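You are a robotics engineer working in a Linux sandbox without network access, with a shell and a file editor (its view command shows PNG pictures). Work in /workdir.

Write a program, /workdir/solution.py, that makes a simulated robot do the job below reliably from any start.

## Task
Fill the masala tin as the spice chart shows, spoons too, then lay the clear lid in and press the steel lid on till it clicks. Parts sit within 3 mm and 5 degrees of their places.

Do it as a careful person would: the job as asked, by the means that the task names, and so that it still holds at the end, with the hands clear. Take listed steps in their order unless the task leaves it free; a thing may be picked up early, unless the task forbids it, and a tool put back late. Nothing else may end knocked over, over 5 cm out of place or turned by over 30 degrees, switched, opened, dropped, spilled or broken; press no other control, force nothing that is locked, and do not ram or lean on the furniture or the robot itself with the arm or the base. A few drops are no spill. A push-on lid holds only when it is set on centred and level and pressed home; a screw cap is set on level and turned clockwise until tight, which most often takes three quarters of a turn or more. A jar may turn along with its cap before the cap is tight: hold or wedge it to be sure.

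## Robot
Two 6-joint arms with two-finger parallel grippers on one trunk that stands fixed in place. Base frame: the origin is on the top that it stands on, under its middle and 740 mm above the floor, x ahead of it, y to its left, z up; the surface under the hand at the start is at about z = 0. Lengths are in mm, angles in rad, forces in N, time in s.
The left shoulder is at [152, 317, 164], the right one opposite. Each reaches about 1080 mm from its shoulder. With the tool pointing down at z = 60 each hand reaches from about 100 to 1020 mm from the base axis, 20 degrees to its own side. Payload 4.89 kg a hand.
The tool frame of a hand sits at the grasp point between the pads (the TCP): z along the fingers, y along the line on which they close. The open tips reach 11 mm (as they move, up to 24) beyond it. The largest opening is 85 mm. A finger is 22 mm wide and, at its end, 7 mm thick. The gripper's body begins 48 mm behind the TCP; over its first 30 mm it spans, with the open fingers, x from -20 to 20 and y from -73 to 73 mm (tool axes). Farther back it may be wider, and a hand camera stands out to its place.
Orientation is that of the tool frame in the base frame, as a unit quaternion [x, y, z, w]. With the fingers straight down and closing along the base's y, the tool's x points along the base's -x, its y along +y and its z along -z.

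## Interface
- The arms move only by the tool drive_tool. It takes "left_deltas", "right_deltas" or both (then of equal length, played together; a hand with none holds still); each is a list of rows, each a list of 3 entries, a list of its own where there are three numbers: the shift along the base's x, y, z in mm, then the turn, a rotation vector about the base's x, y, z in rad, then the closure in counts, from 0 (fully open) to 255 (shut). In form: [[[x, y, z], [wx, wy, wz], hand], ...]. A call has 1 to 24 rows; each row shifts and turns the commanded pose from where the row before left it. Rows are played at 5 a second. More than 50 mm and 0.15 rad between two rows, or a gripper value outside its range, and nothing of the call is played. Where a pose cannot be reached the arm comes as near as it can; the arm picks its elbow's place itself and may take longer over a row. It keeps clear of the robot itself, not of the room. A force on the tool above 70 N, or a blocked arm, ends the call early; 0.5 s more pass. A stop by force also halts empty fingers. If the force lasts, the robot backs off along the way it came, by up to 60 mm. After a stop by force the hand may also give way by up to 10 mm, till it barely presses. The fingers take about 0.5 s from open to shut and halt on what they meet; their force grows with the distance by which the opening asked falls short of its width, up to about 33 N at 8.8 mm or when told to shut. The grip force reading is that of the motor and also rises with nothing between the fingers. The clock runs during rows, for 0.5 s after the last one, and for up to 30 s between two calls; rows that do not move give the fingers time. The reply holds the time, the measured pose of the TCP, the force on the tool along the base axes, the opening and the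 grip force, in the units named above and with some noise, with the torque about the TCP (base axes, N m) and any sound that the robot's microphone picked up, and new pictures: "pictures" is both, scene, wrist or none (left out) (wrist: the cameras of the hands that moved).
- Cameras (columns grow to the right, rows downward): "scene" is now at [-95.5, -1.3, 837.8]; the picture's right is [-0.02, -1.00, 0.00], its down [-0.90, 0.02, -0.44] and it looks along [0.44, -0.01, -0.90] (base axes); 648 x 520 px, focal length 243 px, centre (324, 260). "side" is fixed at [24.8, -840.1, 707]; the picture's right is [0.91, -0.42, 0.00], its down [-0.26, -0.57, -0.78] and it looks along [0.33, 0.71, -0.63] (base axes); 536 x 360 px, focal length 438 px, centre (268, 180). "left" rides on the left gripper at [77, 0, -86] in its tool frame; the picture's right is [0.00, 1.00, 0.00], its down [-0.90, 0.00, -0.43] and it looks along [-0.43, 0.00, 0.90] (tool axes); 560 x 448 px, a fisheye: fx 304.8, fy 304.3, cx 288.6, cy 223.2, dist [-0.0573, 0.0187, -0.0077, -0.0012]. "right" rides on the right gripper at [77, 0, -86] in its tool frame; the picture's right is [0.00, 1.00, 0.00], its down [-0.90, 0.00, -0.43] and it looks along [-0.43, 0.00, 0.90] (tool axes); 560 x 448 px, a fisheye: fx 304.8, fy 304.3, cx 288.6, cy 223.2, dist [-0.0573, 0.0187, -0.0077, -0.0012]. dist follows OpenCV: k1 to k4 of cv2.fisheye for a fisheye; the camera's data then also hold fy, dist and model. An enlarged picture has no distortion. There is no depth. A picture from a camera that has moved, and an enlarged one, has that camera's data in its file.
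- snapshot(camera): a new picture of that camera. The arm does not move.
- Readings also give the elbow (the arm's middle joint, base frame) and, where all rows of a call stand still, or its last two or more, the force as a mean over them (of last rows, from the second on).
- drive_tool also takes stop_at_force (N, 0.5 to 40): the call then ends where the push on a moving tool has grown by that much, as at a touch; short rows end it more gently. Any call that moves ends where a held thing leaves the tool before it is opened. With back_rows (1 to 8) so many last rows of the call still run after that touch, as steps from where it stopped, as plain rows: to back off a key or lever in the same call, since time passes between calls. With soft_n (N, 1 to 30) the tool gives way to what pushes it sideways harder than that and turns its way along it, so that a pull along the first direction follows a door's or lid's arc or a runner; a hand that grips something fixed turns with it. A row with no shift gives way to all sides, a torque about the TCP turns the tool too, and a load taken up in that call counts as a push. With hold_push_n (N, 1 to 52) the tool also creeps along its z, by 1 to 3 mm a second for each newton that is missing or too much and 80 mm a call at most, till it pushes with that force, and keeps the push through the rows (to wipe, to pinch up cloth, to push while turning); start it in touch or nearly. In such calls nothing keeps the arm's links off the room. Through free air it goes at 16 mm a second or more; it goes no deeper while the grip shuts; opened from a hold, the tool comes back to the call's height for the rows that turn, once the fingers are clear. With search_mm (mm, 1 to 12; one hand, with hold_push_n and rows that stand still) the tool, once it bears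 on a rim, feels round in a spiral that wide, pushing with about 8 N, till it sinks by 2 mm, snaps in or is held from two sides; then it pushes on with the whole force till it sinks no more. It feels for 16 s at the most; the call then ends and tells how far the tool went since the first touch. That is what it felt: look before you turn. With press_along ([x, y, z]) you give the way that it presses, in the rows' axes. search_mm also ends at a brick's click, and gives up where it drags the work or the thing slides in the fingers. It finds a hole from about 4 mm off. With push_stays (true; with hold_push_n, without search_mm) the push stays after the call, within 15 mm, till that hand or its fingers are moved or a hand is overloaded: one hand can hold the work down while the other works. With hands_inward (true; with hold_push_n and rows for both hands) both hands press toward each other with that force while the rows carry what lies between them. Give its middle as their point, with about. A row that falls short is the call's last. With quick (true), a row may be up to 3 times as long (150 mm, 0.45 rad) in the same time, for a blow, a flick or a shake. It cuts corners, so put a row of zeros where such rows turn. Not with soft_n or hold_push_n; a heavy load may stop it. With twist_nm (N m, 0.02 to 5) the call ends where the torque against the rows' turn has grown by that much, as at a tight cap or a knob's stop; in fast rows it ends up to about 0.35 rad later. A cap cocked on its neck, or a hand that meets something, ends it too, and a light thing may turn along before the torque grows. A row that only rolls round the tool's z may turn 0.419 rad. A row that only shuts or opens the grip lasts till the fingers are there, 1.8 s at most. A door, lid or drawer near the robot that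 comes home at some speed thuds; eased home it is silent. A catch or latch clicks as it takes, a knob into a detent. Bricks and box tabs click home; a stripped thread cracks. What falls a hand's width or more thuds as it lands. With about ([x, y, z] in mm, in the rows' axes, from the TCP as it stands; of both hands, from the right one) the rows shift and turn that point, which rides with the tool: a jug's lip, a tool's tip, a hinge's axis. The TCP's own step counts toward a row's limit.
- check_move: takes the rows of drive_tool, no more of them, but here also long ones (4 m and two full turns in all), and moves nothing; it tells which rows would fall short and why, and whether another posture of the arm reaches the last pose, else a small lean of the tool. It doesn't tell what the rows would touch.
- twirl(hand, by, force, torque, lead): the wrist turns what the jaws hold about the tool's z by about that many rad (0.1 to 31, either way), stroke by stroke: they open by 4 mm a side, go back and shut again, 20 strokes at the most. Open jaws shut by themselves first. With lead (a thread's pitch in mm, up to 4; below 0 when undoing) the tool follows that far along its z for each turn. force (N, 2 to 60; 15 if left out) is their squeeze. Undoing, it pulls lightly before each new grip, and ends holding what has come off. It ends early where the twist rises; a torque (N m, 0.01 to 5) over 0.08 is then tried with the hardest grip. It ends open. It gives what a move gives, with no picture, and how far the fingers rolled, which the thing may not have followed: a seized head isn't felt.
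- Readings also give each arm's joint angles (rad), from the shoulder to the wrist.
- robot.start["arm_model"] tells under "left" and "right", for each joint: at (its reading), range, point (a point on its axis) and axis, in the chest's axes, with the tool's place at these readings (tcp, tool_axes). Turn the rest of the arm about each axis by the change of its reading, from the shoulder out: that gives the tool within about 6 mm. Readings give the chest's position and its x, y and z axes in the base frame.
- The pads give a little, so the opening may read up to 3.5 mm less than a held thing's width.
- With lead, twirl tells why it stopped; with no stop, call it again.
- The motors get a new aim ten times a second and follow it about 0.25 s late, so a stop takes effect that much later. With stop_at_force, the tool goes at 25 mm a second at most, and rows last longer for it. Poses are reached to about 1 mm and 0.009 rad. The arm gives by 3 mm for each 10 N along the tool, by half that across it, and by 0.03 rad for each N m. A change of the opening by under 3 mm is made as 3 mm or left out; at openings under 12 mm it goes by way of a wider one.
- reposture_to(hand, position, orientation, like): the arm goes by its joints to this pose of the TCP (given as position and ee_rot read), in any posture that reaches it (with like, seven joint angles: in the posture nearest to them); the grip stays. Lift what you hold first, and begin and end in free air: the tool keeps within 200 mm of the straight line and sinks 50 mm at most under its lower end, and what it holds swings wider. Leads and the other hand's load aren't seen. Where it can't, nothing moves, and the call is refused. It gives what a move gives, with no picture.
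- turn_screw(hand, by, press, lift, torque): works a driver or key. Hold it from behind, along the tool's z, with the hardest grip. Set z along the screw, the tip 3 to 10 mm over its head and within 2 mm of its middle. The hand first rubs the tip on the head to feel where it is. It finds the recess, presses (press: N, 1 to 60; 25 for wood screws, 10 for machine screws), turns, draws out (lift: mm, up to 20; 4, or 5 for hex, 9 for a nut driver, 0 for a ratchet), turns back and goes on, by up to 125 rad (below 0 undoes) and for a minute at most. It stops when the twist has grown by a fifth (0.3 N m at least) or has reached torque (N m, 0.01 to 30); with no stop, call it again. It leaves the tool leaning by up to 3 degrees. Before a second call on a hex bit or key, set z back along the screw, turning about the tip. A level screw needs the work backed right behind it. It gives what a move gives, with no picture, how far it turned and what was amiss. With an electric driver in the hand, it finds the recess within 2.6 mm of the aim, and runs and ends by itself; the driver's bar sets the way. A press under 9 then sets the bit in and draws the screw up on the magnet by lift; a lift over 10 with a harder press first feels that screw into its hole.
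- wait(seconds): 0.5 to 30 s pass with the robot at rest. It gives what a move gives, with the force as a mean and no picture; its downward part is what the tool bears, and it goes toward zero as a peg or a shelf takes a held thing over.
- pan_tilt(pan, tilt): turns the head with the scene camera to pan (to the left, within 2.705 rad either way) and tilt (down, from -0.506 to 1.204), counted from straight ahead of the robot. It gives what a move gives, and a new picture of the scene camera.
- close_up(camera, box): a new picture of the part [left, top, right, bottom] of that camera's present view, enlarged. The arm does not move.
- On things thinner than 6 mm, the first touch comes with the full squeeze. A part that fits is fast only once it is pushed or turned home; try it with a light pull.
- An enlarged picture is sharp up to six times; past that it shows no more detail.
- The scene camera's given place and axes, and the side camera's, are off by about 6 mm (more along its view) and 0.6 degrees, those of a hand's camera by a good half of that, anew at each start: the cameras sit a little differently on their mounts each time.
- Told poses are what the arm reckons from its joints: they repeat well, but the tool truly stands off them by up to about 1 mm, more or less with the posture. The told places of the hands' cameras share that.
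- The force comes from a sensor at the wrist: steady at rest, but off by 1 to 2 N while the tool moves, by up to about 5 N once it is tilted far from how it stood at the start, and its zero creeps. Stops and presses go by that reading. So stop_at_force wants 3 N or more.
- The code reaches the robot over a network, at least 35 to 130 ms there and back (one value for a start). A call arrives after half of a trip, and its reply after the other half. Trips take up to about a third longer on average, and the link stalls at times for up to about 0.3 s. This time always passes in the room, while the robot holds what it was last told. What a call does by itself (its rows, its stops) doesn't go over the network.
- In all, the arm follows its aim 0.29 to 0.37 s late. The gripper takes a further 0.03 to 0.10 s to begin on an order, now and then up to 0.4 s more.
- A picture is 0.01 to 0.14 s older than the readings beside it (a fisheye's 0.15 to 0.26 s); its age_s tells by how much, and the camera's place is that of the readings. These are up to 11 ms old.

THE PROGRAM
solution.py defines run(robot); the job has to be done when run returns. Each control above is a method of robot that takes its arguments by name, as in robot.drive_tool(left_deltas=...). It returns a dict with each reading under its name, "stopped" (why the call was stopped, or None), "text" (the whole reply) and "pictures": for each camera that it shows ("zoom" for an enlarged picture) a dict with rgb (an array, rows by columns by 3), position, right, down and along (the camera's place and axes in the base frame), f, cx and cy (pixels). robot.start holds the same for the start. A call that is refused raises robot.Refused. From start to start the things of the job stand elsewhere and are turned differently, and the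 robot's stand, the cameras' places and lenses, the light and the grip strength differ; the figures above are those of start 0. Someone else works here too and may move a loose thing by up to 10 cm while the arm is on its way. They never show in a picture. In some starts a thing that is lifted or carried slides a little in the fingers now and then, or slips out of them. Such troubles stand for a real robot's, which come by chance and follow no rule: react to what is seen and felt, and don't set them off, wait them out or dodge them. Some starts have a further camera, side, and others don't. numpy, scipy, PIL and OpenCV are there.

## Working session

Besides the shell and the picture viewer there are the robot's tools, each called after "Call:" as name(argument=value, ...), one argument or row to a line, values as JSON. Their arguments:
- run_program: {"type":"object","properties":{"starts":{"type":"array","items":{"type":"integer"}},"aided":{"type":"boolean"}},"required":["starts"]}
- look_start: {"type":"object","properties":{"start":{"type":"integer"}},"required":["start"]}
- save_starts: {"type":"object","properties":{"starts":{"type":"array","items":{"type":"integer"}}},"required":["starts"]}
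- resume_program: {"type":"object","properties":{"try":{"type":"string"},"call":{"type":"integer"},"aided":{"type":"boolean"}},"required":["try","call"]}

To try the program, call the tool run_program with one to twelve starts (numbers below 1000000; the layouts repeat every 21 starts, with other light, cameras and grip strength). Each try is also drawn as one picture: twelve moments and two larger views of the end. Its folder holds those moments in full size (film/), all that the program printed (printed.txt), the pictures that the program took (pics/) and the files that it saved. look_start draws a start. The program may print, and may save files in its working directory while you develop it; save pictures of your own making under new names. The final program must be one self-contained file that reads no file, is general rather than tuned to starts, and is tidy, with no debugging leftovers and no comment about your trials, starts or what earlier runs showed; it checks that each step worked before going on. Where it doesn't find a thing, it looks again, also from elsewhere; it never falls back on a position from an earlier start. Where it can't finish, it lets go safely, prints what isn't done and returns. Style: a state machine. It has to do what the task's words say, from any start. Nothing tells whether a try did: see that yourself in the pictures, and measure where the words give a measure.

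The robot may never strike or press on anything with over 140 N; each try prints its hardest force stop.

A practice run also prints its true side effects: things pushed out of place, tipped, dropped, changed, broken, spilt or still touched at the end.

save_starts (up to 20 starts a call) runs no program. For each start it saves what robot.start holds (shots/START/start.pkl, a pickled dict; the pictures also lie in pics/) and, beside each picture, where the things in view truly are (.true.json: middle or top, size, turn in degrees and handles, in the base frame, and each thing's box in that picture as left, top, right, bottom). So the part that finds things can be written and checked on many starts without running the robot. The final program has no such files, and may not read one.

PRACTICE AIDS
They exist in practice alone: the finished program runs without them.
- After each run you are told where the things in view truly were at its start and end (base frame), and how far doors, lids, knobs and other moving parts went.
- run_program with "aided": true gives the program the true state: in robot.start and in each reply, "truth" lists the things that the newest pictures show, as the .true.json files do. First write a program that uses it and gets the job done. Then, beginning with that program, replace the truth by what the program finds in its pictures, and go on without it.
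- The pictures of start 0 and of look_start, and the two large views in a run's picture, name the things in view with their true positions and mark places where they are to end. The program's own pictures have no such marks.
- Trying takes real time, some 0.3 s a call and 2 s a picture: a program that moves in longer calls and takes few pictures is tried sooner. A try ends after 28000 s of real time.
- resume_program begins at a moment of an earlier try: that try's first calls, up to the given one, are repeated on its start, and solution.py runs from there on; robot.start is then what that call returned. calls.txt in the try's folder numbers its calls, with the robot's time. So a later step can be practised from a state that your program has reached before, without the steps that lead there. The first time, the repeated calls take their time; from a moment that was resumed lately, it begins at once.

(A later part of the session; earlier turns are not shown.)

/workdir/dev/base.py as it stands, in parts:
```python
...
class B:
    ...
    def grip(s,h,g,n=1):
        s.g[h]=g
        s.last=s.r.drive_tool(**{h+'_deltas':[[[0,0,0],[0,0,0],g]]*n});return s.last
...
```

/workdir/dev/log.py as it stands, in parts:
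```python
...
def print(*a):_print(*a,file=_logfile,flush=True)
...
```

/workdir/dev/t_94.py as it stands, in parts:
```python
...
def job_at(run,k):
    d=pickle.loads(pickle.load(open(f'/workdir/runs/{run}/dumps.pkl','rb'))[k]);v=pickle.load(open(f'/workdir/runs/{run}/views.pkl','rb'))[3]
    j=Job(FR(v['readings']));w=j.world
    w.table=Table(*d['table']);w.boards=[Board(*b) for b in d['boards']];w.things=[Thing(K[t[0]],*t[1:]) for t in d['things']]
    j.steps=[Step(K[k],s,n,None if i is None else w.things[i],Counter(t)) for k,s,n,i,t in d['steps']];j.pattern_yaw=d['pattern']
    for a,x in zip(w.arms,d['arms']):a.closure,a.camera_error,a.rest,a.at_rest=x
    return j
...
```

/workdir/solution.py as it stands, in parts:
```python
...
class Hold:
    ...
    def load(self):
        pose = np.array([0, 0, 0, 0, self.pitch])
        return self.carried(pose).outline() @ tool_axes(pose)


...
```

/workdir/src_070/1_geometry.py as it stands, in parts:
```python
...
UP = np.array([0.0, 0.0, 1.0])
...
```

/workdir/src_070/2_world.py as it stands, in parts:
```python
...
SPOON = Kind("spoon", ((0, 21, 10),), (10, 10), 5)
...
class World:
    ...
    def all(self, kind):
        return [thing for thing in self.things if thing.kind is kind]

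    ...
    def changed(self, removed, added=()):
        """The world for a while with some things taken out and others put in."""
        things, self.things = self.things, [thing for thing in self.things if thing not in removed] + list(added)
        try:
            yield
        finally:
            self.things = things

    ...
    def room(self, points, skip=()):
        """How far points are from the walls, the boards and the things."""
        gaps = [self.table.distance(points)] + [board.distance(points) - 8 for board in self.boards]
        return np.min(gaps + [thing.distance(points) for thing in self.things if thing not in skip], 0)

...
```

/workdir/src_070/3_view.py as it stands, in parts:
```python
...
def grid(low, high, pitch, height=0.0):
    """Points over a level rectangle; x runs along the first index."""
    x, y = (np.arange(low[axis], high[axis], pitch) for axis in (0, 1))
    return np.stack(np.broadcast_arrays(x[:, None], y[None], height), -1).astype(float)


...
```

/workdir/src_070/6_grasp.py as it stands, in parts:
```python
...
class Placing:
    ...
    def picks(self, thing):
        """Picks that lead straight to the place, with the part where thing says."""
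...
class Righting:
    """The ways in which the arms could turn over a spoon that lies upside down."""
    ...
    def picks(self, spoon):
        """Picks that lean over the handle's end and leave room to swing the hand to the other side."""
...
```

Call:
run_program(
  starts=[140,141,142,143,144,145,146,148,149,150,151,294],
)

```text
start 140: the program ran to its end; ended at 591 s after 412 calls; force stops 0; side effects: none; picture: runs/075_start140/film.png
truly, at the start (base frame, mm): masala tin middle [321.0, 69.0, 33.0], turned -106.0 degrees; salt cup middle [108.0, -9.0, 20.0], turned 21.0 degrees; turmeric cup middle [119.0, 88.0, 20.0], turned 9.0 degrees; mustard cup middle [502.0, 284.0, 20.0], turned 155.0 degrees; coriander cup middle [267.0, 245.0, 20.0], turned -119.0 degrees; chilli cup middle [369.0, 252.0, 20.0], turned -98.0 degrees; cardamom cup middle [469.0, -43.0, 20.0], turned -67.0 degrees; cumin cup middle [484.0, 193.0, 20.0], turned 13.0 degrees; spice spoon middle [502.0, 86.0, 5.0], turned -23.0 degrees; spice spoon middle [539.0, 454.0, 5.0], turned 18.0 degrees; clear inner lid middle [366.0, 488.0, 9.0], turned -77.0 degrees; masala tin lid middle [140.0, -224.0, 18.0], turned -161.0 degrees; spice chart middle [605.0, -174.0, 133.0], turned -101.0 degrees; masala tin leaflet middle [699.0, 258.0, 133.0], turned -107.0 degrees
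truly, at the end (base frame, mm): masala tin middle [322.0, 69.0, 33.0], turned -106.0 degrees; salt cup middle [323.0, 70.0, 24.0], turned 34.0 degrees; turmeric cup middle [263.0, 82.0, 24.0], turned 54.0 degrees; mustard cup middle [281.0, 25.0, 24.0], turned 169.0 degrees; coriander cup middle [341.0, 12.0, 24.0], turned -165.0 degrees; chilli cup middle [381.0, 57.0, 24.0], turned -88.0 degrees; cardamom cup middle [362.0, 115.0, 24.0], turned -69.0 degrees; cumin cup middle [304.0, 127.0, 24.0], turned -62.0 degrees; spice spoon middle [382.0, 57.0, 33.0], turned -101.0 degrees; spice spoon middle [262.0, 83.0, 33.0], turned -102.0 degrees; clear inner lid middle [322.0, 69.0, 53.0], turned -152.0 degrees; masala tin lid middle [322.0, 69.0, 72.0], turned -148.0 degrees
grasp: stopped in row 3 (left hand): the held thing left the tool; the commanded pose is now the measured one
The tin is filled and closed.

start 141: the program ran to its end; ended at 877 s after 396 calls; force stops 0; side effects: none; picture: runs/075_start141/film.png
truly, at the start (base frame, mm): masala tin middle [297.0, 133.0, 33.0], turned -92.0 degrees; salt cup middle [275.0, -23.0, 20.0], turned -76.0 degrees; turmeric cup middle [108.0, -35.0, 20.0], turned 40.0 degrees; mustard cup middle [178.0, 329.0, 20.0], turned -165.0 degrees; coriander cup middle [100.0, 215.0, 20.0], turned -78.0 degrees; chilli cup middle [438.0, 476.0, 20.0], turned 176.0 degrees; cardamom cup middle [457.0, 166.0, 20.0], turned -135.0 degrees; cumin cup middle [462.0, 6.0, 20.0], turned -64.0 degrees; spice spoon middle [273.0, 302.0, 5.0], turned 101.0 degrees; spice spoon middle [434.0, 330.0, 5.0], turned 159.0 degrees; clear inner lid middle [217.0, 477.0, 9.0], turned -3.0 degrees; masala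 tin lid middle [274.0, -267.0, 18.0], turned 109.0 degrees; spice chart middle [630.0, -72.0, 133.0], turned -84.0 degrees; masala tin leaflet middle [628.0, 333.0, 133.0], turned -92.0 degrees
truly, at the end (base frame, mm): masala tin middle [297.0, 133.0, 33.0], turned -92.0 degrees; salt cup middle [297.0, 133.0, 24.0], turned -68.0 degrees; turmeric cup middle [236.0, 133.0, 24.0], turned 99.0 degrees; mustard cup middle [267.0, 81.0, 24.0], turned -126.0 degrees; coriander cup middle [329.0, 81.0, 24.0], turned -48.0 degrees; chilli cup middle [358.0, 133.0, 24.0], turned 161.0 degrees; cardamom cup middle [327.0, 186.0, 24.0], turned 131.0 degrees; cumin cup middle [266.0, 185.0, 24.0], turned 75.0 degrees; spice spoon middle [331.0, 245.0, 5.0], turned -153.0 degrees; spice spoon middle [434.0, 330.0, 5.0], turned 159.0 degrees; clear inner lid middle [217.0, 477.0, 9.0], turned -3.0 degrees; masala tin lid middle [274.0, -267.0, 18.0], turned 109.0 degrees; masala tin leaflet middle [628.0, 333.0, 133.0], turned -92.0 degrees
put: stopped in row 11 (left hand): the held thing left the tool; the commanded pose is now the measured one
set_aside: there is no free spot for the spoon
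set_aside: there is no free spot for the spoon
set_aside: there is no free spot for the spoon
set_aside: there is no free spot for the spoon
set_aside: there is no free spot for the spoon
set_aside: there is no free spot for the spoon
set_aside: there is no free spot for the spoon
set_aside: there is no free spot for the spoon
set_aside: there is no free spot for the spoon
set_aside: there is no free spot for the spoon
set_aside: there is no free spot for the spoon
set_aside: there is no free spot for the spoon
set_aside: there is no free spot for the spoon
set_aside: there is no free spot for the spoon
set_aside: there is no free spot for the spoon
set_aside: there is no free spot for the spoon
set_aside: there is no free spot for the spoon
set_aside: there is no free spot for the spoon
set_aside: there is no free spot for the spoon
set_aside: there is no free spot for the spoon
set_aside: there is no free spot for the spoon
set_aside: there is no free spot for the spoon
set_aside: there is no free spot for the spoon
set_aside: there is no free spot for the spoon
Not done: place the chilli spoon, place the turmeric spoon, place the clear lid, place the steel lid, press the steel lid on

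start 142: the program ran to its end; ended at 783 s after 519 calls; force stops 0; side effects: none; picture: runs/075_start142/film.png
truly, at the start (base frame, mm): masala tin middle [191.0, -105.0, 33.0], turned -79.0 degrees; salt cup middle [527.0, -420.0, 20.0], turned 83.0 degrees; turmeric cup middle [356.0, -34.0, 20.0], turned 160.0 degrees; mustard cup middle [372.0, 202.0, 20.0], turned 105.0 degrees; coriander cup middle [457.0, 14.0, 20.0], turned 160.0 degrees; chilli cup middle [101.0, 32.0, 20.0], turned -156.0 degrees; cardamom cup middle [418.0, -148.0, 20.0], turned 90.0 degrees; cumin cup middle [456.0, -288.0, 20.0], turned -32.0 degrees; spice spoon middle [319.0, 50.0, 5.0], turned 120.0 degrees; spice spoon middle [341.0, 125.0, 5.0], turned -161.0 degrees; clear inner lid middle [111.0, 218.0, 9.0], turned 97.0 degrees; masala tin lid middle [304.0, -522.0, 18.0], turned 61.0 degrees; spice chart middle [657.0, -250.0, 133.0], turned -82.0 degrees; masala tin leaflet middle [610.0, 154.0, 133.0], turned -75.0 degrees
truly, at the end (base frame, mm): masala tin middle [193.0, -104.0, 33.0], turned -81.0 degrees; salt cup middle [193.0, -105.0, 24.0], turned 145.0 degrees; turmeric cup middle [132.0, -114.0, 24.0], turned 116.0 degrees; mustard cup middle [171.0, -162.0, 24.0], turned 112.0 degrees; coriander cup middle [232.0, -152.0, 24.0], turned -158.0 degrees; chilli cup middle [254.0, -95.0, 24.0], turned -119.0 degrees; cardamom cup middle [215.0, -48.0, 24.0], turned 119.0 degrees; cumin cup middle [155.0, -57.0, 24.0], turned 81.0 degrees; spice spoon middle [253.0, -95.0, 33.0], turned -81.0 degrees; spice spoon middle [134.0, -115.0, 33.0], turned -82.0 degrees; clear inner lid middle [193.0, -105.0, 53.0], turned 74.0 degrees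; masala tin lid middle [193.0, -104.0, 72.0], turned -145.0 degrees
put: stopped in row 12 (right hand): the held thing left the tool; the commanded pose is now the measured one
The tin is filled and closed.

start 143: the program ran to its end; ended at 550 s after 382 calls; force stops 0; side effects: none; picture: runs/075_start143/film.png
truly, at the start (base frame, mm): masala tin middle [329.0, 96.0, 33.0], turned -94.0 degrees; salt cup middle [374.0, -198.0, 20.0], turned 79.0 degrees; turmeric cup middle [92.0, -34.0, 20.0], turned 4.0 degrees; mustard cup middle [504.0, 351.0, 20.0], turned 66.0 degrees; coriander cup middle [183.0, 200.0, 20.0], turned 169.0 degrees; chilli cup middle [316.0, 248.0, 20.0], turned -162.0 degrees; cardamom cup middle [465.0, -76.0, 20.0], turned 60.0 degrees; cumin cup middle [411.0, 245.0, 20.0], turned 155.0 degrees; spice spoon middle [303.0, 333.0, 5.0], turned -30.0 degrees; spice spoon middle [373.0, 367.0, 5.0], turned 19.0 degrees; clear inner lid middle [324.0, 539.0, 9.0], turned 96.0 degrees; masala tin lid middle [153.0, -253.0, 18.0], turned -174.0 degrees; spice chart middle [645.0, -41.0, 133.0], turned -97.0 degrees; masala tin leaflet middle [663.0, 359.0, 133.0], turned -94.0 degrees
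truly, at the end (base frame, mm): masala tin middle [330.0, 95.0, 33.0], turned -94.0 degrees; salt cup middle [329.0, 95.0, 24.0], turned 114.0 degrees; turmeric cup middle [269.0, 96.0, 24.0], turned -125.0 degrees; mustard cup middle [297.0, 44.0, 24.0], turned 106.0 degrees; coriander cup middle [358.0, 41.0, 24.0], turned 152.0 degrees; chilli cup middle [390.0, 93.0, 24.0], turned -98.0 degrees; cardamom cup middle [361.0, 146.0, 24.0], turned 72.0 degrees; cumin cup middle [302.0, 149.0, 24.0], turned 68.0 degrees; spice spoon middle [390.0, 94.0, 33.0], turned -92.0 degrees; spice spoon middle [268.0, 97.0, 33.0], turned -92.0 degrees; clear inner lid middle [330.0, 95.0, 53.0], turned 13.0 degrees; masala tin lid middle [330.0, 95.0, 72.0], turned -159.0 degrees; masala tin leaflet middle [663.0, 359.0, 133.0], turned -94.0 degrees
The tin is filled and closed.

start 144: the program ran to its end; ended at 555 s after 404 calls; force stops 0; side effects: none; picture: runs/075_start144/film.png
truly, at the start (base frame, mm): masala tin middle [320.0, 129.0, 33.0], turned -102.0 degrees; salt cup middle [119.0, 56.0, 20.0], turned -131.0 degrees; turmeric cup middle [485.0, 141.0, 20.0], turned 137.0 degrees; mustard cup middle [530.0, 294.0, 20.0], turned -14.0 degrees; coriander cup middle [246.0, 327.0, 20.0], turned -48.0 degrees; chilli cup middle [114.0, 157.0, 20.0], turned -118.0 degrees; cardamom cup middle [332.0, -67.0, 20.0], turned -103.0 degrees; cumin cup middle [439.0, -79.0, 20.0], turned -2.0 degrees; spice spoon middle [467.0, 353.0, 5.0], turned -140.0 degrees; spice spoon middle [527.0, 524.0, 5.0], turned -60.0 degrees; clear inner lid middle [270.0, 516.0, 9.0], turned 39.0 degrees; masala tin lid middle [234.0, -251.0, 18.0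], turned -104.0 degrees; spice chart middle [601.0, -183.0, 133.0], turned -111.0 degrees; masala tin leaflet middle [691.0, 324.0, 133.0], turned -101.0 degrees
truly, at the end (base frame, mm): masala tin middle [320.0, 129.0, 33.0], turned -101.0 degrees; salt cup middle [321.0, 129.0, 24.0], turned -55.0 degrees; turmeric cup middle [261.0, 140.0, 24.0], turned 128.0 degrees; mustard cup middle [282.0, 83.0, 24.0], turned 26.0 degrees; coriander cup middle [341.0, 72.0, 24.0], turned -89.0 degrees; chilli cup middle [381.0, 118.0, 24.0], turned -64.0 degrees; cardamom cup middle [360.0, 174.0, 24.0], turned -110.0 degrees; cumin cup middle [299.0, 186.0, 24.0], turned 66.0 degrees; spice spoon middle [382.0, 118.0, 33.0], turned -100.0 degrees; spice spoon middle [261.0, 140.0, 33.0], turned -100.0 degrees; clear inner lid middle [320.0, 128.0, 53.0], turned -44.0 degrees; masala tin lid middle [320.0, 129.0, 72.0], turned -67.0 degrees
The tin is filled and closed.

start 145: the program ran to its end; ended at 663 s after 447 calls; force stops 0; side effects: none; picture: runs/075_start145/film.png
truly, at the start (base frame, mm): masala tin middle [321.0, 114.0, 33.0], turned 81.0 degrees; salt cup middle [60.0, 106.0, 20.0], turned -51.0 degrees; turmeric cup middle [439.0, -214.0, 20.0], turned -80.0 degrees; mustard cup middle [479.0, 426.0, 20.0], turned 157.0 degrees; coriander cup middle [180.0, 285.0, 20.0], turned -20.0 degrees; chilli cup middle [355.0, 357.0, 20.0], turned 0.0 degrees; cardamom cup middle [455.0, -87.0, 20.0], turned 128.0 degrees; cumin cup middle [481.0, 31.0, 20.0], turned 84.0 degrees; spice spoon middle [365.0, 567.0, 5.0], turned 40.0 degrees; spice spoon middle [494.0, 138.0, 5.0], turned 72.0 degrees; clear inner lid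 middle [224.0, 536.0, 9.0], turned 168.0 degrees; masala tin lid middle [171.0, -190.0, 18.0], turned 98.0 degrees; masala tin leaflet middle [688.0, 329.0, 133.0], turned -95.0 degrees; spice chart middle [619.0, -116.0, 133.0], turned -96.0 degrees
truly, at the end (base frame, mm): masala tin middle [322.0, 114.0, 33.0], turned 82.0 degrees; salt cup middle [323.0, 113.0, 24.0], turned 1.0 degrees; turmeric cup middle [263.0, 121.0, 24.0], turned 78.0 degrees; mustard cup middle [286.0, 64.0, 24.0], turned 76.0 degrees; coriander cup middle [346.0, 58.0, 24.0], turned -34.0 degrees; chilli cup middle [382.0, 107.0, 24.0], turned -6.0 degrees; cardamom cup middle [358.0, 163.0, 24.0], turned -14.0 degrees; cumin cup middle [299.0, 170.0, 24.0], turned 34.0 degrees; spice spoon middle [262.0, 122.0, 33.0], turned -96.0 degrees; spice spoon middle [383.0, 108.0, 33.0], turned -97.0 degrees; clear inner lid middle [322.0, 114.0, 53.0], turned 84.0 degrees; masala tin lid middle [322.0, 114.0, 72.0], turned 115.0 degrees
put: stopped in row 10 (left hand): the held thing left the tool; the commanded pose is now the measured one
The tin is filled and closed.

start 146: the program ran to its end; ended at 549 s after 379 calls; force stops 0; side effects: none; picture: runs/075_start146/film.png
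truly, at the start (base frame, mm): masala tin middle [331.0, -90.0, 33.0], turned -91.0 degrees; salt cup middle [366.0, -262.0, 20.0], turned 112.0 degrees; turmeric cup middle [70.0, -145.0, 20.0], turned 89.0 degrees; mustard cup middle [331.0, 95.0, 20.0], turned 145.0 degrees; coriander cup middle [499.0, -70.0, 20.0], turned -162.0 degrees; chilli cup middle [151.0, -98.0, 20.0], turned -5.0 degrees; cardamom cup middle [489.0, 66.0, 20.0], turned -85.0 degrees; cumin cup middle [488.0, -168.0, 20.0], turned 74.0 degrees; spice spoon middle [415.0, 54.0, 5.0], turned 71.0 degrees; spice spoon middle [488.0, 363.0, 5.0], turned 65.0 degrees; clear inner lid middle [151.0, 177.0, 9.0], turned 51.0 degrees; masala tin lid middle [297.0, -448.0, 18.0], turned -85.0 degrees; spice chart middle [651.0, -230.0, 133.0], turned -95.0 degrees; masala tin leaflet middle [675.0, 146.0, 133.0], turned -95.0 degrees
truly, at the end (base frame, mm): masala tin middle [332.0, -90.0, 33.0], turned -91.0 degrees; salt cup middle [332.0, -90.0, 24.0], turned 166.0 degrees; turmeric cup middle [273.0, -86.0, 24.0], turned 12.0 degrees; mustard cup middle [299.0, -142.0, 24.0], turned 61.0 degrees; coriander cup middle [358.0, -144.0, 24.0], turned 125.0 degrees; chilli cup middle [393.0, -95.0, 24.0], turned -47.0 degrees; cardamom cup middle [366.0, -41.0, 24.0], turned -23.0 degrees; cumin cup middle [305.0, -36.0, 24.0], turned 161.0 degrees; spice spoon middle [392.0, -94.0, 33.0], turned -94.0 degrees; spice spoon middle [272.0, -85.0, 33.0], turned -94.0 degrees; clear inner lid middle [332.0, -90.0, 53.0], turned 42.0 degrees; masala tin lid middle [332.0, -90.0, 72.0], turned -21.0 degrees
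The tin is filled and closed.

start 148: the program ran to its end; ended at 770 s after 517 calls; force stops 0; side effects: none; picture: runs/075_start148/film.png
truly, at the start (base frame, mm): masala tin middle [276.0, 186.0, 33.0], turned -96.0 degrees; salt cup middle [292.0, -178.0, 20.0], turned 54.0 degrees; turmeric cup middle [109.0, 22.0, 20.0], turned -161.0 degrees; mustard cup middle [420.0, 549.0, 20.0], turned 149.0 degrees; coriander cup middle [445.0, 171.0, 20.0], turned 36.0 degrees; chilli cup middle [214.0, 345.0, 20.0], turned -109.0 degrees; cardamom cup middle [222.0, 0.0, 20.0], turned 123.0 degrees; cumin cup middle [362.0, -2.0, 20.0], turned 158.0 degrees; spice spoon middle [480.0, 448.0, 5.0], turned -5.0 degrees; spice spoon middle [382.0, 412.0, 5.0], turned 160.0 degrees; clear inner lid middle [245.0, 589.0, 9.0], turned 83.0 degrees; masala tin lid middle [91.0, -210.0, 18.0], turned 163.0 degrees; spice chart middle [583.0, -79.0, 133.0], turned -91.0 degrees; masala tin leaflet middle [653.0, 424.0, 133.0], turned -93.0 degrees
truly, at the end (base frame, mm): masala tin middle [276.0, 187.0, 33.0], turned -97.0 degrees; salt cup middle [277.0, 186.0, 24.0], turned -100.0 degrees; turmeric cup middle [216.0, 191.0, 24.0], turned -160.0 degrees; mustard cup middle [242.0, 136.0, 24.0], turned 153.0 degrees; coriander cup middle [303.0, 131.0, 24.0], turned 3.0 degrees; chilli cup middle [337.0, 182.0, 24.0], turned -166.0 degrees; cardamom cup middle [311.0, 237.0, 24.0], turned 61.0 degrees; cumin cup middle [251.0, 242.0, 24.0], turned 118.0 degrees; spice spoon middle [216.0, 192.0, 33.0], turned -94.0 degrees; spice spoon middle [338.0, 183.0, 33.0], turned -94.0 degrees; clear inner lid middle [276.0, 186.0, 53.0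], turned 4.0 degrees; masala tin lid middle [276.0, 187.0, 72.0], turned -120.0 degrees; masala tin leaflet middle [653.0, 424.0, 133.0], turned -93.0 degrees
put: stopped in row 6 (right hand): the held thing left the tool; the commanded pose is now the measured one
set_aside: stopped in row 4 (right hand): the held thing left the tool; the commanded pose is now the measured one
put: stopped in row 5 (right hand): the held thing left the tool; the commanded pose is now the measured one
The tin is filled and closed.

start 149: the program ran to its end; ended at 825 s after 523 calls; force stops 0; side effects: none; picture: runs/075_start149/film.png
truly, at the start (base frame, mm): masala tin middle [293.0, 140.0, 33.0], turned -101.0 degrees; salt cup middle [298.0, -62.0, 20.0], turned -100.0 degrees; turmeric cup middle [429.0, -82.0, 20.0], turned 62.0 degrees; mustard cup middle [465.0, 570.0, 20.0], turned -35.0 degrees; coriander cup middle [109.0, 280.0, 20.0], turned -41.0 degrees; chilli cup middle [553.0, 457.0, 20.0], turned 115.0 degrees; cardamom cup middle [428.0, 36.0, 20.0], turned -141.0 degrees; cumin cup middle [192.0, -31.0, 20.0], turned -10.0 degrees; spice spoon middle [477.0, 200.0, 5.0], turned 28.0 degrees; spice spoon middle [352.0, 588.0, 5.0], turned 171.0 degrees; clear inner lid middle [329.0, 421.0, 9.0], turned -109.0 degrees; masala tin lid middle [176.0, -214.0, 18.0], turned 147.0 degrees; masala tin leaflet middle [695.0, 326.0, 133.0], turned -104.0 degrees; spice chart middle [570.0, -189.0, 133.0], turned -99.0 degrees
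truly, at the end (base frame, mm): masala tin middle [293.0, 140.0, 33.0], turned -101.0 degrees; salt cup middle [293.0, 140.0, 24.0], turned -85.0 degrees; turmeric cup middle [234.0, 152.0, 24.0], turned -128.0 degrees; mustard cup middle [253.0, 94.0, 24.0], turned -137.0 degrees; coriander cup middle [312.0, 82.0, 24.0], turned -42.0 degrees; chilli cup middle [353.0, 128.0, 24.0], turned 96.0 degrees; cardamom cup middle [334.0, 184.0, 24.0], turned -84.0 degrees; cumin cup middle [274.0, 197.0, 24.0], turned 40.0 degrees; spice spoon middle [353.0, 129.0, 33.0], turned -101.0 degrees; spice spoon middle [233.0, 152.0, 33.0], turned -102.0 degrees; clear inner lid middle [294.0, 141.0, 53.0], turned -168.0 degrees; masala tin lid middle [293.0, 140.0, 72.0], turned 174.0 degrees
put: stopped in row 9 (left hand): the held thing left the tool; the commanded pose is now the measured one
set_aside: stopped in row 21 (right hand): the held thing left the tool; the commanded pose is now the measured one
The tin is filled and closed.

start 150: the program ran to its end; ended at 567 s after 399 calls; force stops 0; side effects: none; picture: runs/075_start150/film.png
truly, at the start (base frame, mm): masala tin middle [331.0, 136.0, 33.0], turned 171.0 degrees; salt cup middle [368.0, -52.0, 20.0], turned -60.0 degrees; turmeric cup middle [136.0, 87.0, 20.0], turned 75.0 degrees; mustard cup middle [513.0, 319.0, 20.0], turned 83.0 degrees; coriander cup middle [180.0, 245.0, 20.0], turned 160.0 degrees; chilli cup middle [298.0, 338.0, 20.0], turned -19.0 degrees; cardamom cup middle [251.0, -29.0, 20.0], turned -134.0 degrees; cumin cup middle [114.0, 3.0, 20.0], turned -112.0 degrees; spice spoon middle [528.0, 449.0, 5.0], turned 25.0 degrees; spice spoon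 middle [440.0, 314.0, 5.0], turned -160.0 degrees; clear inner lid middle [330.0, 583.0, 9.0], turned 9.0 degrees; masala tin lid middle [141.0, -189.0, 18.0], turned 172.0 degrees; spice chart middle [592.0, -114.0, 133.0], turned -110.0 degrees; masala tin leaflet middle [683.0, 342.0, 133.0], turned -103.0 degrees
truly, at the end (base frame, mm): masala tin middle [332.0, 137.0, 33.0], turned 172.0 degrees; salt cup middle [333.0, 137.0, 24.0], turned -41.0 degrees; turmeric cup middle [272.0, 142.0, 24.0], turned 126.0 degrees; mustard cup middle [296.0, 88.0, 24.0], turned 124.0 degrees; coriander cup middle [357.0, 81.0, 24.0], turned 150.0 degrees; chilli cup middle [392.0, 129.0, 24.0], turned -23.0 degrees; cardamom cup middle [368.0, 185.0, 24.0], turned -149.0 degrees; cumin cup middle [307.0, 193.0, 24.0], turned -56.0 degrees; spice spoon middle [271.0, 143.0, 33.0], turned -96.0 degrees; spice spoon middle [392.0, 131.0, 33.0], turned -96.0 degrees; clear inner lid middle [332.0, 136.0, 53.0], turned -74.0 degrees; masala tin lid middle [332.0, 137.0, 72.0], turned -176.0 degrees
The tin is filled and closed.

start 151: the program ran to its end; ended at 543 s after 383 calls; force stops 0; side effects: none; picture: runs/075_start151/film.png
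truly, at the start (base frame, mm): masala tin middle [301.0, -101.0, 33.0], turned -97.0 degrees; salt cup middle [460.0, -239.0, 20.0], turned -72.0 degrees; turmeric cup middle [75.0, -132.0, 20.0], turned -169.0 degrees; mustard cup middle [524.0, 183.0, 20.0], turned -78.0 degrees; coriander cup middle [280.0, 106.0, 20.0], turned 109.0 degrees; chilli cup middle [131.0, 18.0, 20.0], turned -52.0 degrees; cardamom cup middle [84.0, -262.0, 20.0], turned -175.0 degrees; cumin cup middle [463.0, -86.0, 20.0], turned 122.0 degrees; spice spoon middle [375.0, 125.0, 5.0], turned 14.0 degrees; spice spoon middle [470.0, 321.0, 5.0], turned 68.0 degrees; clear inner lid middle [313.0, 323.0, 9.0], turned -93.0 degrees; masala tin lid middle [272.0, -481.0, 18.0], turned -31.0 degrees; spice chart middle [628.0, -311.0, 133.0], turned -95.0 degrees; masala tin leaflet middle [675.0, 82.0, 133.0], turned -99.0 degrees
truly, at the end (base frame, mm): masala tin middle [303.0, -101.0, 33.0], turned -96.0 degrees; salt cup middle [303.0, -101.0, 24.0], turned -45.0 degrees; turmeric cup middle [242.0, -96.0, 24.0], turned 111.0 degrees; mustard cup middle [267.0, -150.0, 24.0], turned 179.0 degrees; coriander cup middle [328.0, -156.0, 24.0], turned 90.0 degrees; chilli cup middle [362.0, -108.0, 24.0], turned -90.0 degrees; cardamom cup middle [338.0, -52.0, 24.0], turned -143.0 degrees; cumin cup middle [277.0, -46.0, 24.0], turned -160.0 degrees; spice spoon middle [362.0, -107.0, 33.0], turned -96.0 degrees; spice spoon middle [242.0, -94.0, 33.0], turned -95.0 degrees; clear inner lid middle [302.0, -101.0, 53.0], turned -153.0 degrees; masala tin lid middle [303.0, -101.0, 72.0], turned 41.0 degrees; spice chart middle [628.0, -311.0, 133.0], turned -95.0 degrees
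The tin is filled and closed.

start 294: the program ran to its end; ended at 594 s after 398 calls; force stops 0; side effects: none; picture: runs/075_start294/film.png
truly, at the start (base frame, mm): masala tin middle [300.0, 27.0, 33.0], turned -90.0 degrees; salt cup middle [454.0, -195.0, 20.0], turned -123.0 degrees; turmeric cup middle [288.0, -204.0, 20.0], turned -134.0 degrees; mustard cup middle [506.0, 125.0, 20.0], turned -104.0 degrees; coriander cup middle [128.0, 239.0, 20.0], turned -9.0 degrees; chilli cup middle [145.0, 83.0, 20.0], turned -47.0 degrees; cardamom cup middle [319.0, 175.0, 20.0], turned 91.0 degrees; cumin cup middle [451.0, -62.0, 20.0], turned -159.0 degrees; spice spoon middle [203.0, -96.0, 5.0], turned -8.0 degrees; spice spoon middle [301.0, 473.0, 5.0], turned -162.0 degrees; clear inner lid middle [331.0, 313.0, 9.0], turned -179.0 degrees; masala tin lid middle [338.0, -436.0, 18.0], turned 4.0 degrees; spice chart middle [625.0, -144.0, 133.0], turned -83.0 degrees; masala tin leaflet middle [662.0, 247.0, 133.0], turned -90.0 degrees
truly, at the end (base frame, mm): masala tin middle [302.0, 27.0, 33.0], turned -90.0 degrees; salt cup middle [302.0, 27.0, 24.0], turned -88.0 degrees; turmeric cup middle [241.0, 26.0, 24.0], turned -166.0 degrees; mustard cup middle [272.0, -27.0, 24.0], turned 161.0 degrees; coriander cup middle [333.0, -26.0, 24.0], turned -29.0 degrees; chilli cup middle [362.0, 27.0, 24.0], turned -11.0 degrees; cardamom cup middle [333.0, 79.0, 24.0], turned 150.0 degrees; cumin cup middle [271.0, 79.0, 24.0], turned -77.0 degrees; spice spoon middle [361.0, 27.0, 33.0], turned -90.0 degrees; spice spoon middle [241.0, 26.0, 33.0], turned -90.0 degrees; clear inner lid middle [301.0, 27.0, 53.0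], turned 133.0 degrees; masala tin lid middle [302.0, 27.0, 72.0], turned 83.0 degrees
The tin is filled and closed.
```

```bash
cd /workdir && cp solution.py dev/final_075.py && ls runs/075_start141/pics | grep png | tail -48 | tr '\n' ' '; sed -n 255,345p runs/075_start141/calls.txt | awk '{printf "%s:%s:%s ", $1,$2,substr($4,1,5)}'; python3 - <<'E'
import cv2,numpy as np,glob,json
r='/workdir/runs/075_start141/pics/'
n=sorted(glob.glob(r+'*.png'))[-38:-22]
ims=[]
for k in n:
    d=json.load(open(k[:-4]+'.json'));print(k[-14:],d['position'],d['along'])
    im=cv2.resize(cv2.imread(k),(392,314));cv2.putText(im,k.split('/')[-1],(5,20),0,0.6,(0,255,255),2);ims.append(im)
cv2.imwrite('/workdir/v/s141.png',np.vstack([np.hstack(ims[i:i+4]) for i in (0,4,8,12)]))
E
```

```text
267_left.png 270_left.png 280_left.png 284_left.png 286_left.png 289_left.png 294_left.png 305_left.png 309_left.png 311_left.png 315_left.png 319_left.png 328_left.png 332_left.png 335_left.png 347_left.png 349_left.png 353_left.png 360_left.png 364_left.png 367_left.png 371_left.png 374_left.png 381_right.png 383_right.png 387_right.png 390_right.png 392_right.png 395_right.png 397_right.png 400_right.png 402_right.png 405_right.png 407_right.png 409_right.png 412_right.png 414_right.png 416_right.png 419_right.png 421_right.png 423_right.png 426_right.png 428_right.png 430_right.png 433_right.png 435_right.png 437_right.png 440_right.png 255:350.8:snaps 256:352.4:check 257:357.9:drive 258:362.2:drive 259:362.2:snaps 260:363.4:drive 261:368.3:drive 262:369.4:drive 263:370.5:drive 264:372.0:drive 265:373.5:drive 266:373.6:check 267:374.9:drive 268:375.9:drive 269:376.0:snaps 270:376.5:check 271:377.8:drive 272:382.5:drive 273:382.6:snaps 274:385.0:drive 275:385.0:snaps 276:386.2:drive 277:387.3:drive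 278:388.8:drive 279:388.8:snaps 280:389.5:check 281:394.4:drive 282:394.5:snaps 283:395.6:drive 284:400.6:drive 285:402.1:drive 286:403.6:drive 287:404.9:drive 288:405.0:check 289:406.3:drive 290:408.2:drive 291:408.2:snaps 292:410.5:check 293:411.8:drive 294:414.1:drive 295:414.1:snaps 296:416.3:drive 297:416.4:snaps 298:417.7:drive 299:419.0:drive 300:419.2:check 301:420.7:drive 302:422.8:drive 303:424.3:drive 304:425.4:drive 305:425.5:check 306:426.4:drive 307:431.9:drive 308:433.6:drive 309:433.6:snaps 310:435.7:drive 311:435.8:snaps 312:437.1:drive 313:438.6:drive 314:438.7:snaps 315:440.2:check 316:442.9:drive 317:445.0:drive 318:445.3:check 319:446.6:drive 320:448.1:drive 321:448.1:snaps 322:449.1:check 323:454.6:drive 324:455.9:drive 325:455.9:snaps 326:456.1:check 327:460.0:drive 328:460.1:snaps 329:460.2:check 330:464.1:drive 331:464.2:snaps 332:464.4:check 333:468.7:drive 334:468.7:snaps 335:480.2:check 336:484.9:drive 337:485.3:check 338:486.4:drive 339:491.6:drive 340:491.7:snaps 341:493.9:drive 342:493.9:snaps 343:495.3:drive 344:498.6:drive 345:513.6:drive s/315_left.png [387.1, 208.2, 150.8] [0.4216, -0.0888, -0.9024]
s/319_left.png [368.9, 254.7, 217.2] [-0.1043, -0.4155, -0.9036]
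s/328_left.png [317.3, 208.2, 226.5] [-0.1087, -0.4147, -0.9034]
s/332_left.png [261.5, 356.4, 151.7] [0.0426, -0.18, -0.9827]
s/335_left.png [260.9, 361.0, 130.5] [0.0371, -0.1819, -0.9826]
s/347_left.png [331.1, 244.6, 132.1] [-0.0762, 0.4219, -0.9034]
s/349_left.png [333.5, 243.6, 114.1] [-0.0759, 0.4217, -0.9035]
s/353_left.png [334.5, 243.5, 128.8] [-0.0786, 0.4212, -0.9035]
s/360_left.png [313.3, 241.0, 285.6] [0.3714, 0.2148, -0.9032]
s/364_left.png [398.0, 282.5, 176.4] [-0.373, -0.2162, -0.9023]
s/367_left.png [290.6, 311.4, 175.5] [0.2169, -0.3738, -0.9018]
s/371_left.png [264.3, 204.4, 176.2] [0.371, 0.2141, -0.9037]
s/374_left.png [386.6, 189.1, 175.9] [-0.3035, 0.3022, -0.9036]
/381_right.png [307.3, 182.4, 132.0] [0.1962, 0.3809, -0.9036]
/383_right.png [307.6, 182.7, 112.1] [0.1959, 0.3807, -0.9037]
/387_right.png [307.2, 182.5, 192.6] [0.1964, 0.3873, -0.9008]
```

View /workdir/v/s141.png

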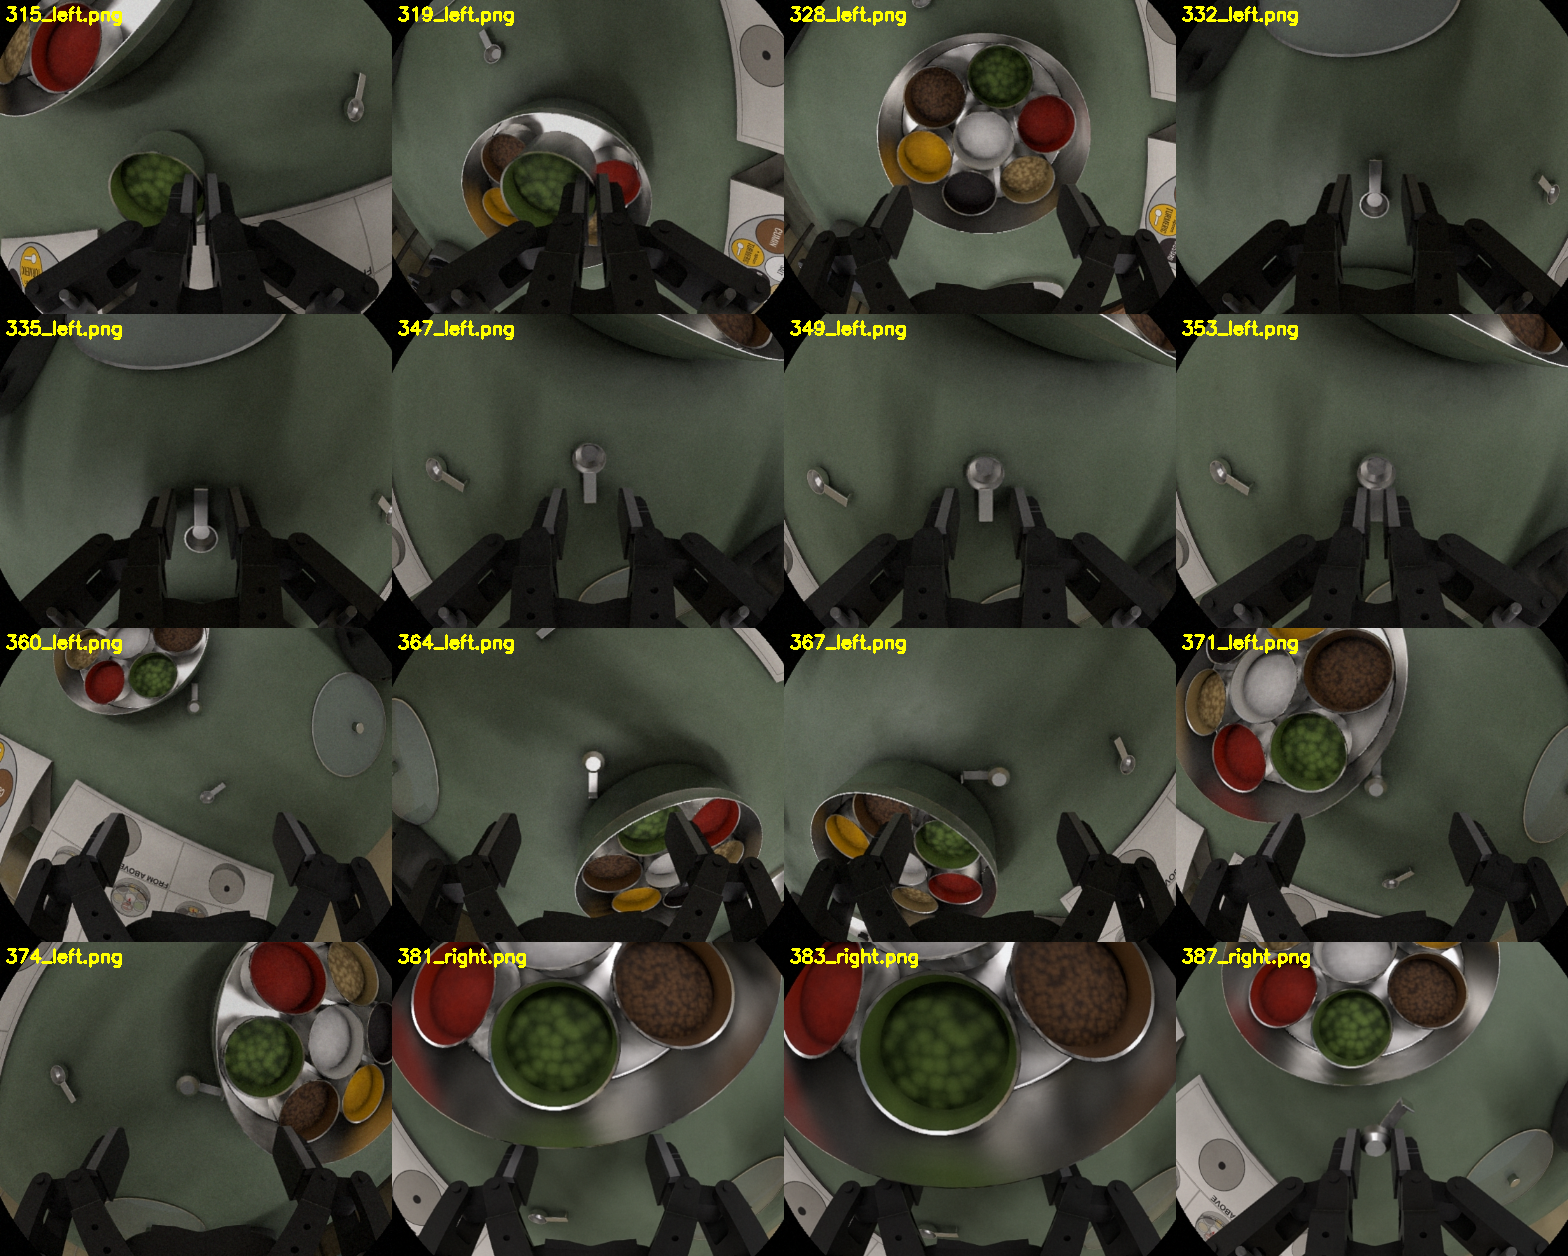

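```bash
cd /workdir && cat dev/sv.py | head -30; ls runs | grep -E "start(15|36|57|78|99|120)$" | while read r; do ls runs/$r/dumps.pkl 2>/dev/null; done
```

```text
"""sv.py RUN:idx ... : shows views with the robot mask dimmed and the known things' contours"""
from calib import *
K={k.name:k for k in COUNTS}
def rview(d):
    v=cview(d,{d['hand']:d['err']});v.known=[Thing(K[t[0]],t[2],t[3],t[1]) for t in d['things']];return v
def rworld(d,run):
    w=World();w.table=Table(*d['table']);w.things=[Thing(K[t[0]],t[2].copy(),t[3],t[1]) for t in d['things']]
    w.boards=[Board(*b) for b in pickle.loads(pickle.load(open(f'/workdir/runs/{run}/dumps.pkl','rb'))[0])['boards']];return w
if __name__=='__main__':
    ims=[];C={}
    for a in sys.argv[1:]:
        if ':' in a:r,a=a.split(':')
        if r not in C:C[r]=load_views(r)
        d=C[r][int(a)];v=rview(d);im=v.picture['rgb'][...,::-1].copy();im[v.sight<1e4]=im[v.sight<1e4]*.8+(50,0,0)
        for t in v.known:
            for p in v.project(t.contour()[0][::3]):
                if np.abs(p).max()<2000:cv2.circle(im,tuple(np.round(p).astype(int)),0,(255,0,255))
        im=cv2.resize(im,(560,448));cv2.putText(im,f"{r[4:]} {a} {d['state']}",(5,18),0,0.6,(0,0,255),2);ims.append(im)
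    while len(ims)%3 and len(ims)>3:ims.append(ims[0]*0)
    cv2.imwrite('/workdir/v/show.png',np.vstack([np.hstack(ims[k:k+3]) for k in range(0,len(ims),3)]))
runs/032_start15/dumps.pkl
runs/033_start15/dumps.pkl
runs/042_start36/dumps.pkl
runs/051_start57/dumps.pkl
runs/061_start78/dumps.pkl
runs/062_start78/dumps.pkl
```

```bash
cd /workdir/dev && head -12 calib.py && cat > t_141.py <<'E'
from t_94 import *
import time
run='062_start78'
D=[pickle.loads(d) for d in pickle.load(open(f'/workdir/runs/{run}/dumps.pkl','rb'))]
k=next(i for i,d in enumerate(D) if sum(t[0]=='cup' and t[1][2]>0 for t in d['things'])==7)
j=job_at(run,k);w=j.world
sp=min(w.all(SPOON),key=lambda t:t.place[0]);sp.place=np.array([330,243.,0]);sp.yaw=np.radians(-153);sp.flipped=True
if __name__=='__main__':
  print([(str(t),t.place) for t in w.things])
  R=Righting(w)
  spots=grid([100,-500],[600,560],60).reshape(-1,3)
  for yaw in np.radians(np.arange(-153,207,30)):
    n=0
    for s in spots:
        m=replace(sp,place=s,yaw=yaw)
        if w.room(s+2*UP,[sp])<35:continue
        with w.changed([sp],[m]):n+=any(p.opening==p.grip.opening for p in R.picks(m))
    print(round(np.degrees(yaw)),n)
E
time python3 t_141.py
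```

```text
"""per-run camera calibration from the recorded calibrate views"""
from load import *
import load
RUNS=['020_start1','020_start11','020_start16','026_start2','027_start4','027_start9']
VERB=0
class FA:
    def __init__(s,d,e):s.axes=Rotation.from_quat(d['readings'][d['hand']+'_ee_rot']).as_matrix();s.camera_error=e
def cview(d,E):
    pic=dict(d['pic']);pic['rgb']=cv2.imdecode(pic['rgb'],1)
    v=View(pic,caps_from(d['readings']),12 if d['hand'] else 0)
    if d['hand'] and E[d['hand']] is not None:v=v.corrected(FA(d,0).axes,E[d['hand']])
    v.d=d;w=World();world_from_truth(w,d['truth']);v.true=w.things;return v
[('tin', array([297.8, 132.3,   0. ])), ('mustard cup', array([267.3,  80.3,   4. ])), ('cumin cup', array([267.6, 185.2,   4. ])), ('salt cup', array([297.6, 133.4,   4. ])), ('spoon', array([358.9, 133.7,  28. ])), ('cardamom cup', array([328.5, 184.4,   4. ])), ('turmeric cup', array([237.2, 131.4,   4. ])), ('spoon', array([330., 243.,   0.])), ('coriander cup', array([328.1,  80.2,   4. ])), ('steel lid', array([ 275.1, -266.8,    0. ])), ('chilli cup', array([359.3, 132.5,   4. ])), ('clear lid', array([320.5, 371.9,   0. ]))]
-153 1
-123 6
-93 28
-63 22
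-33 6
-3 5
27 2
57 14
87 31
117 22
147 8
177 4
real	1m38.055s
user	1m37.975s
sys	0m0.094s
```

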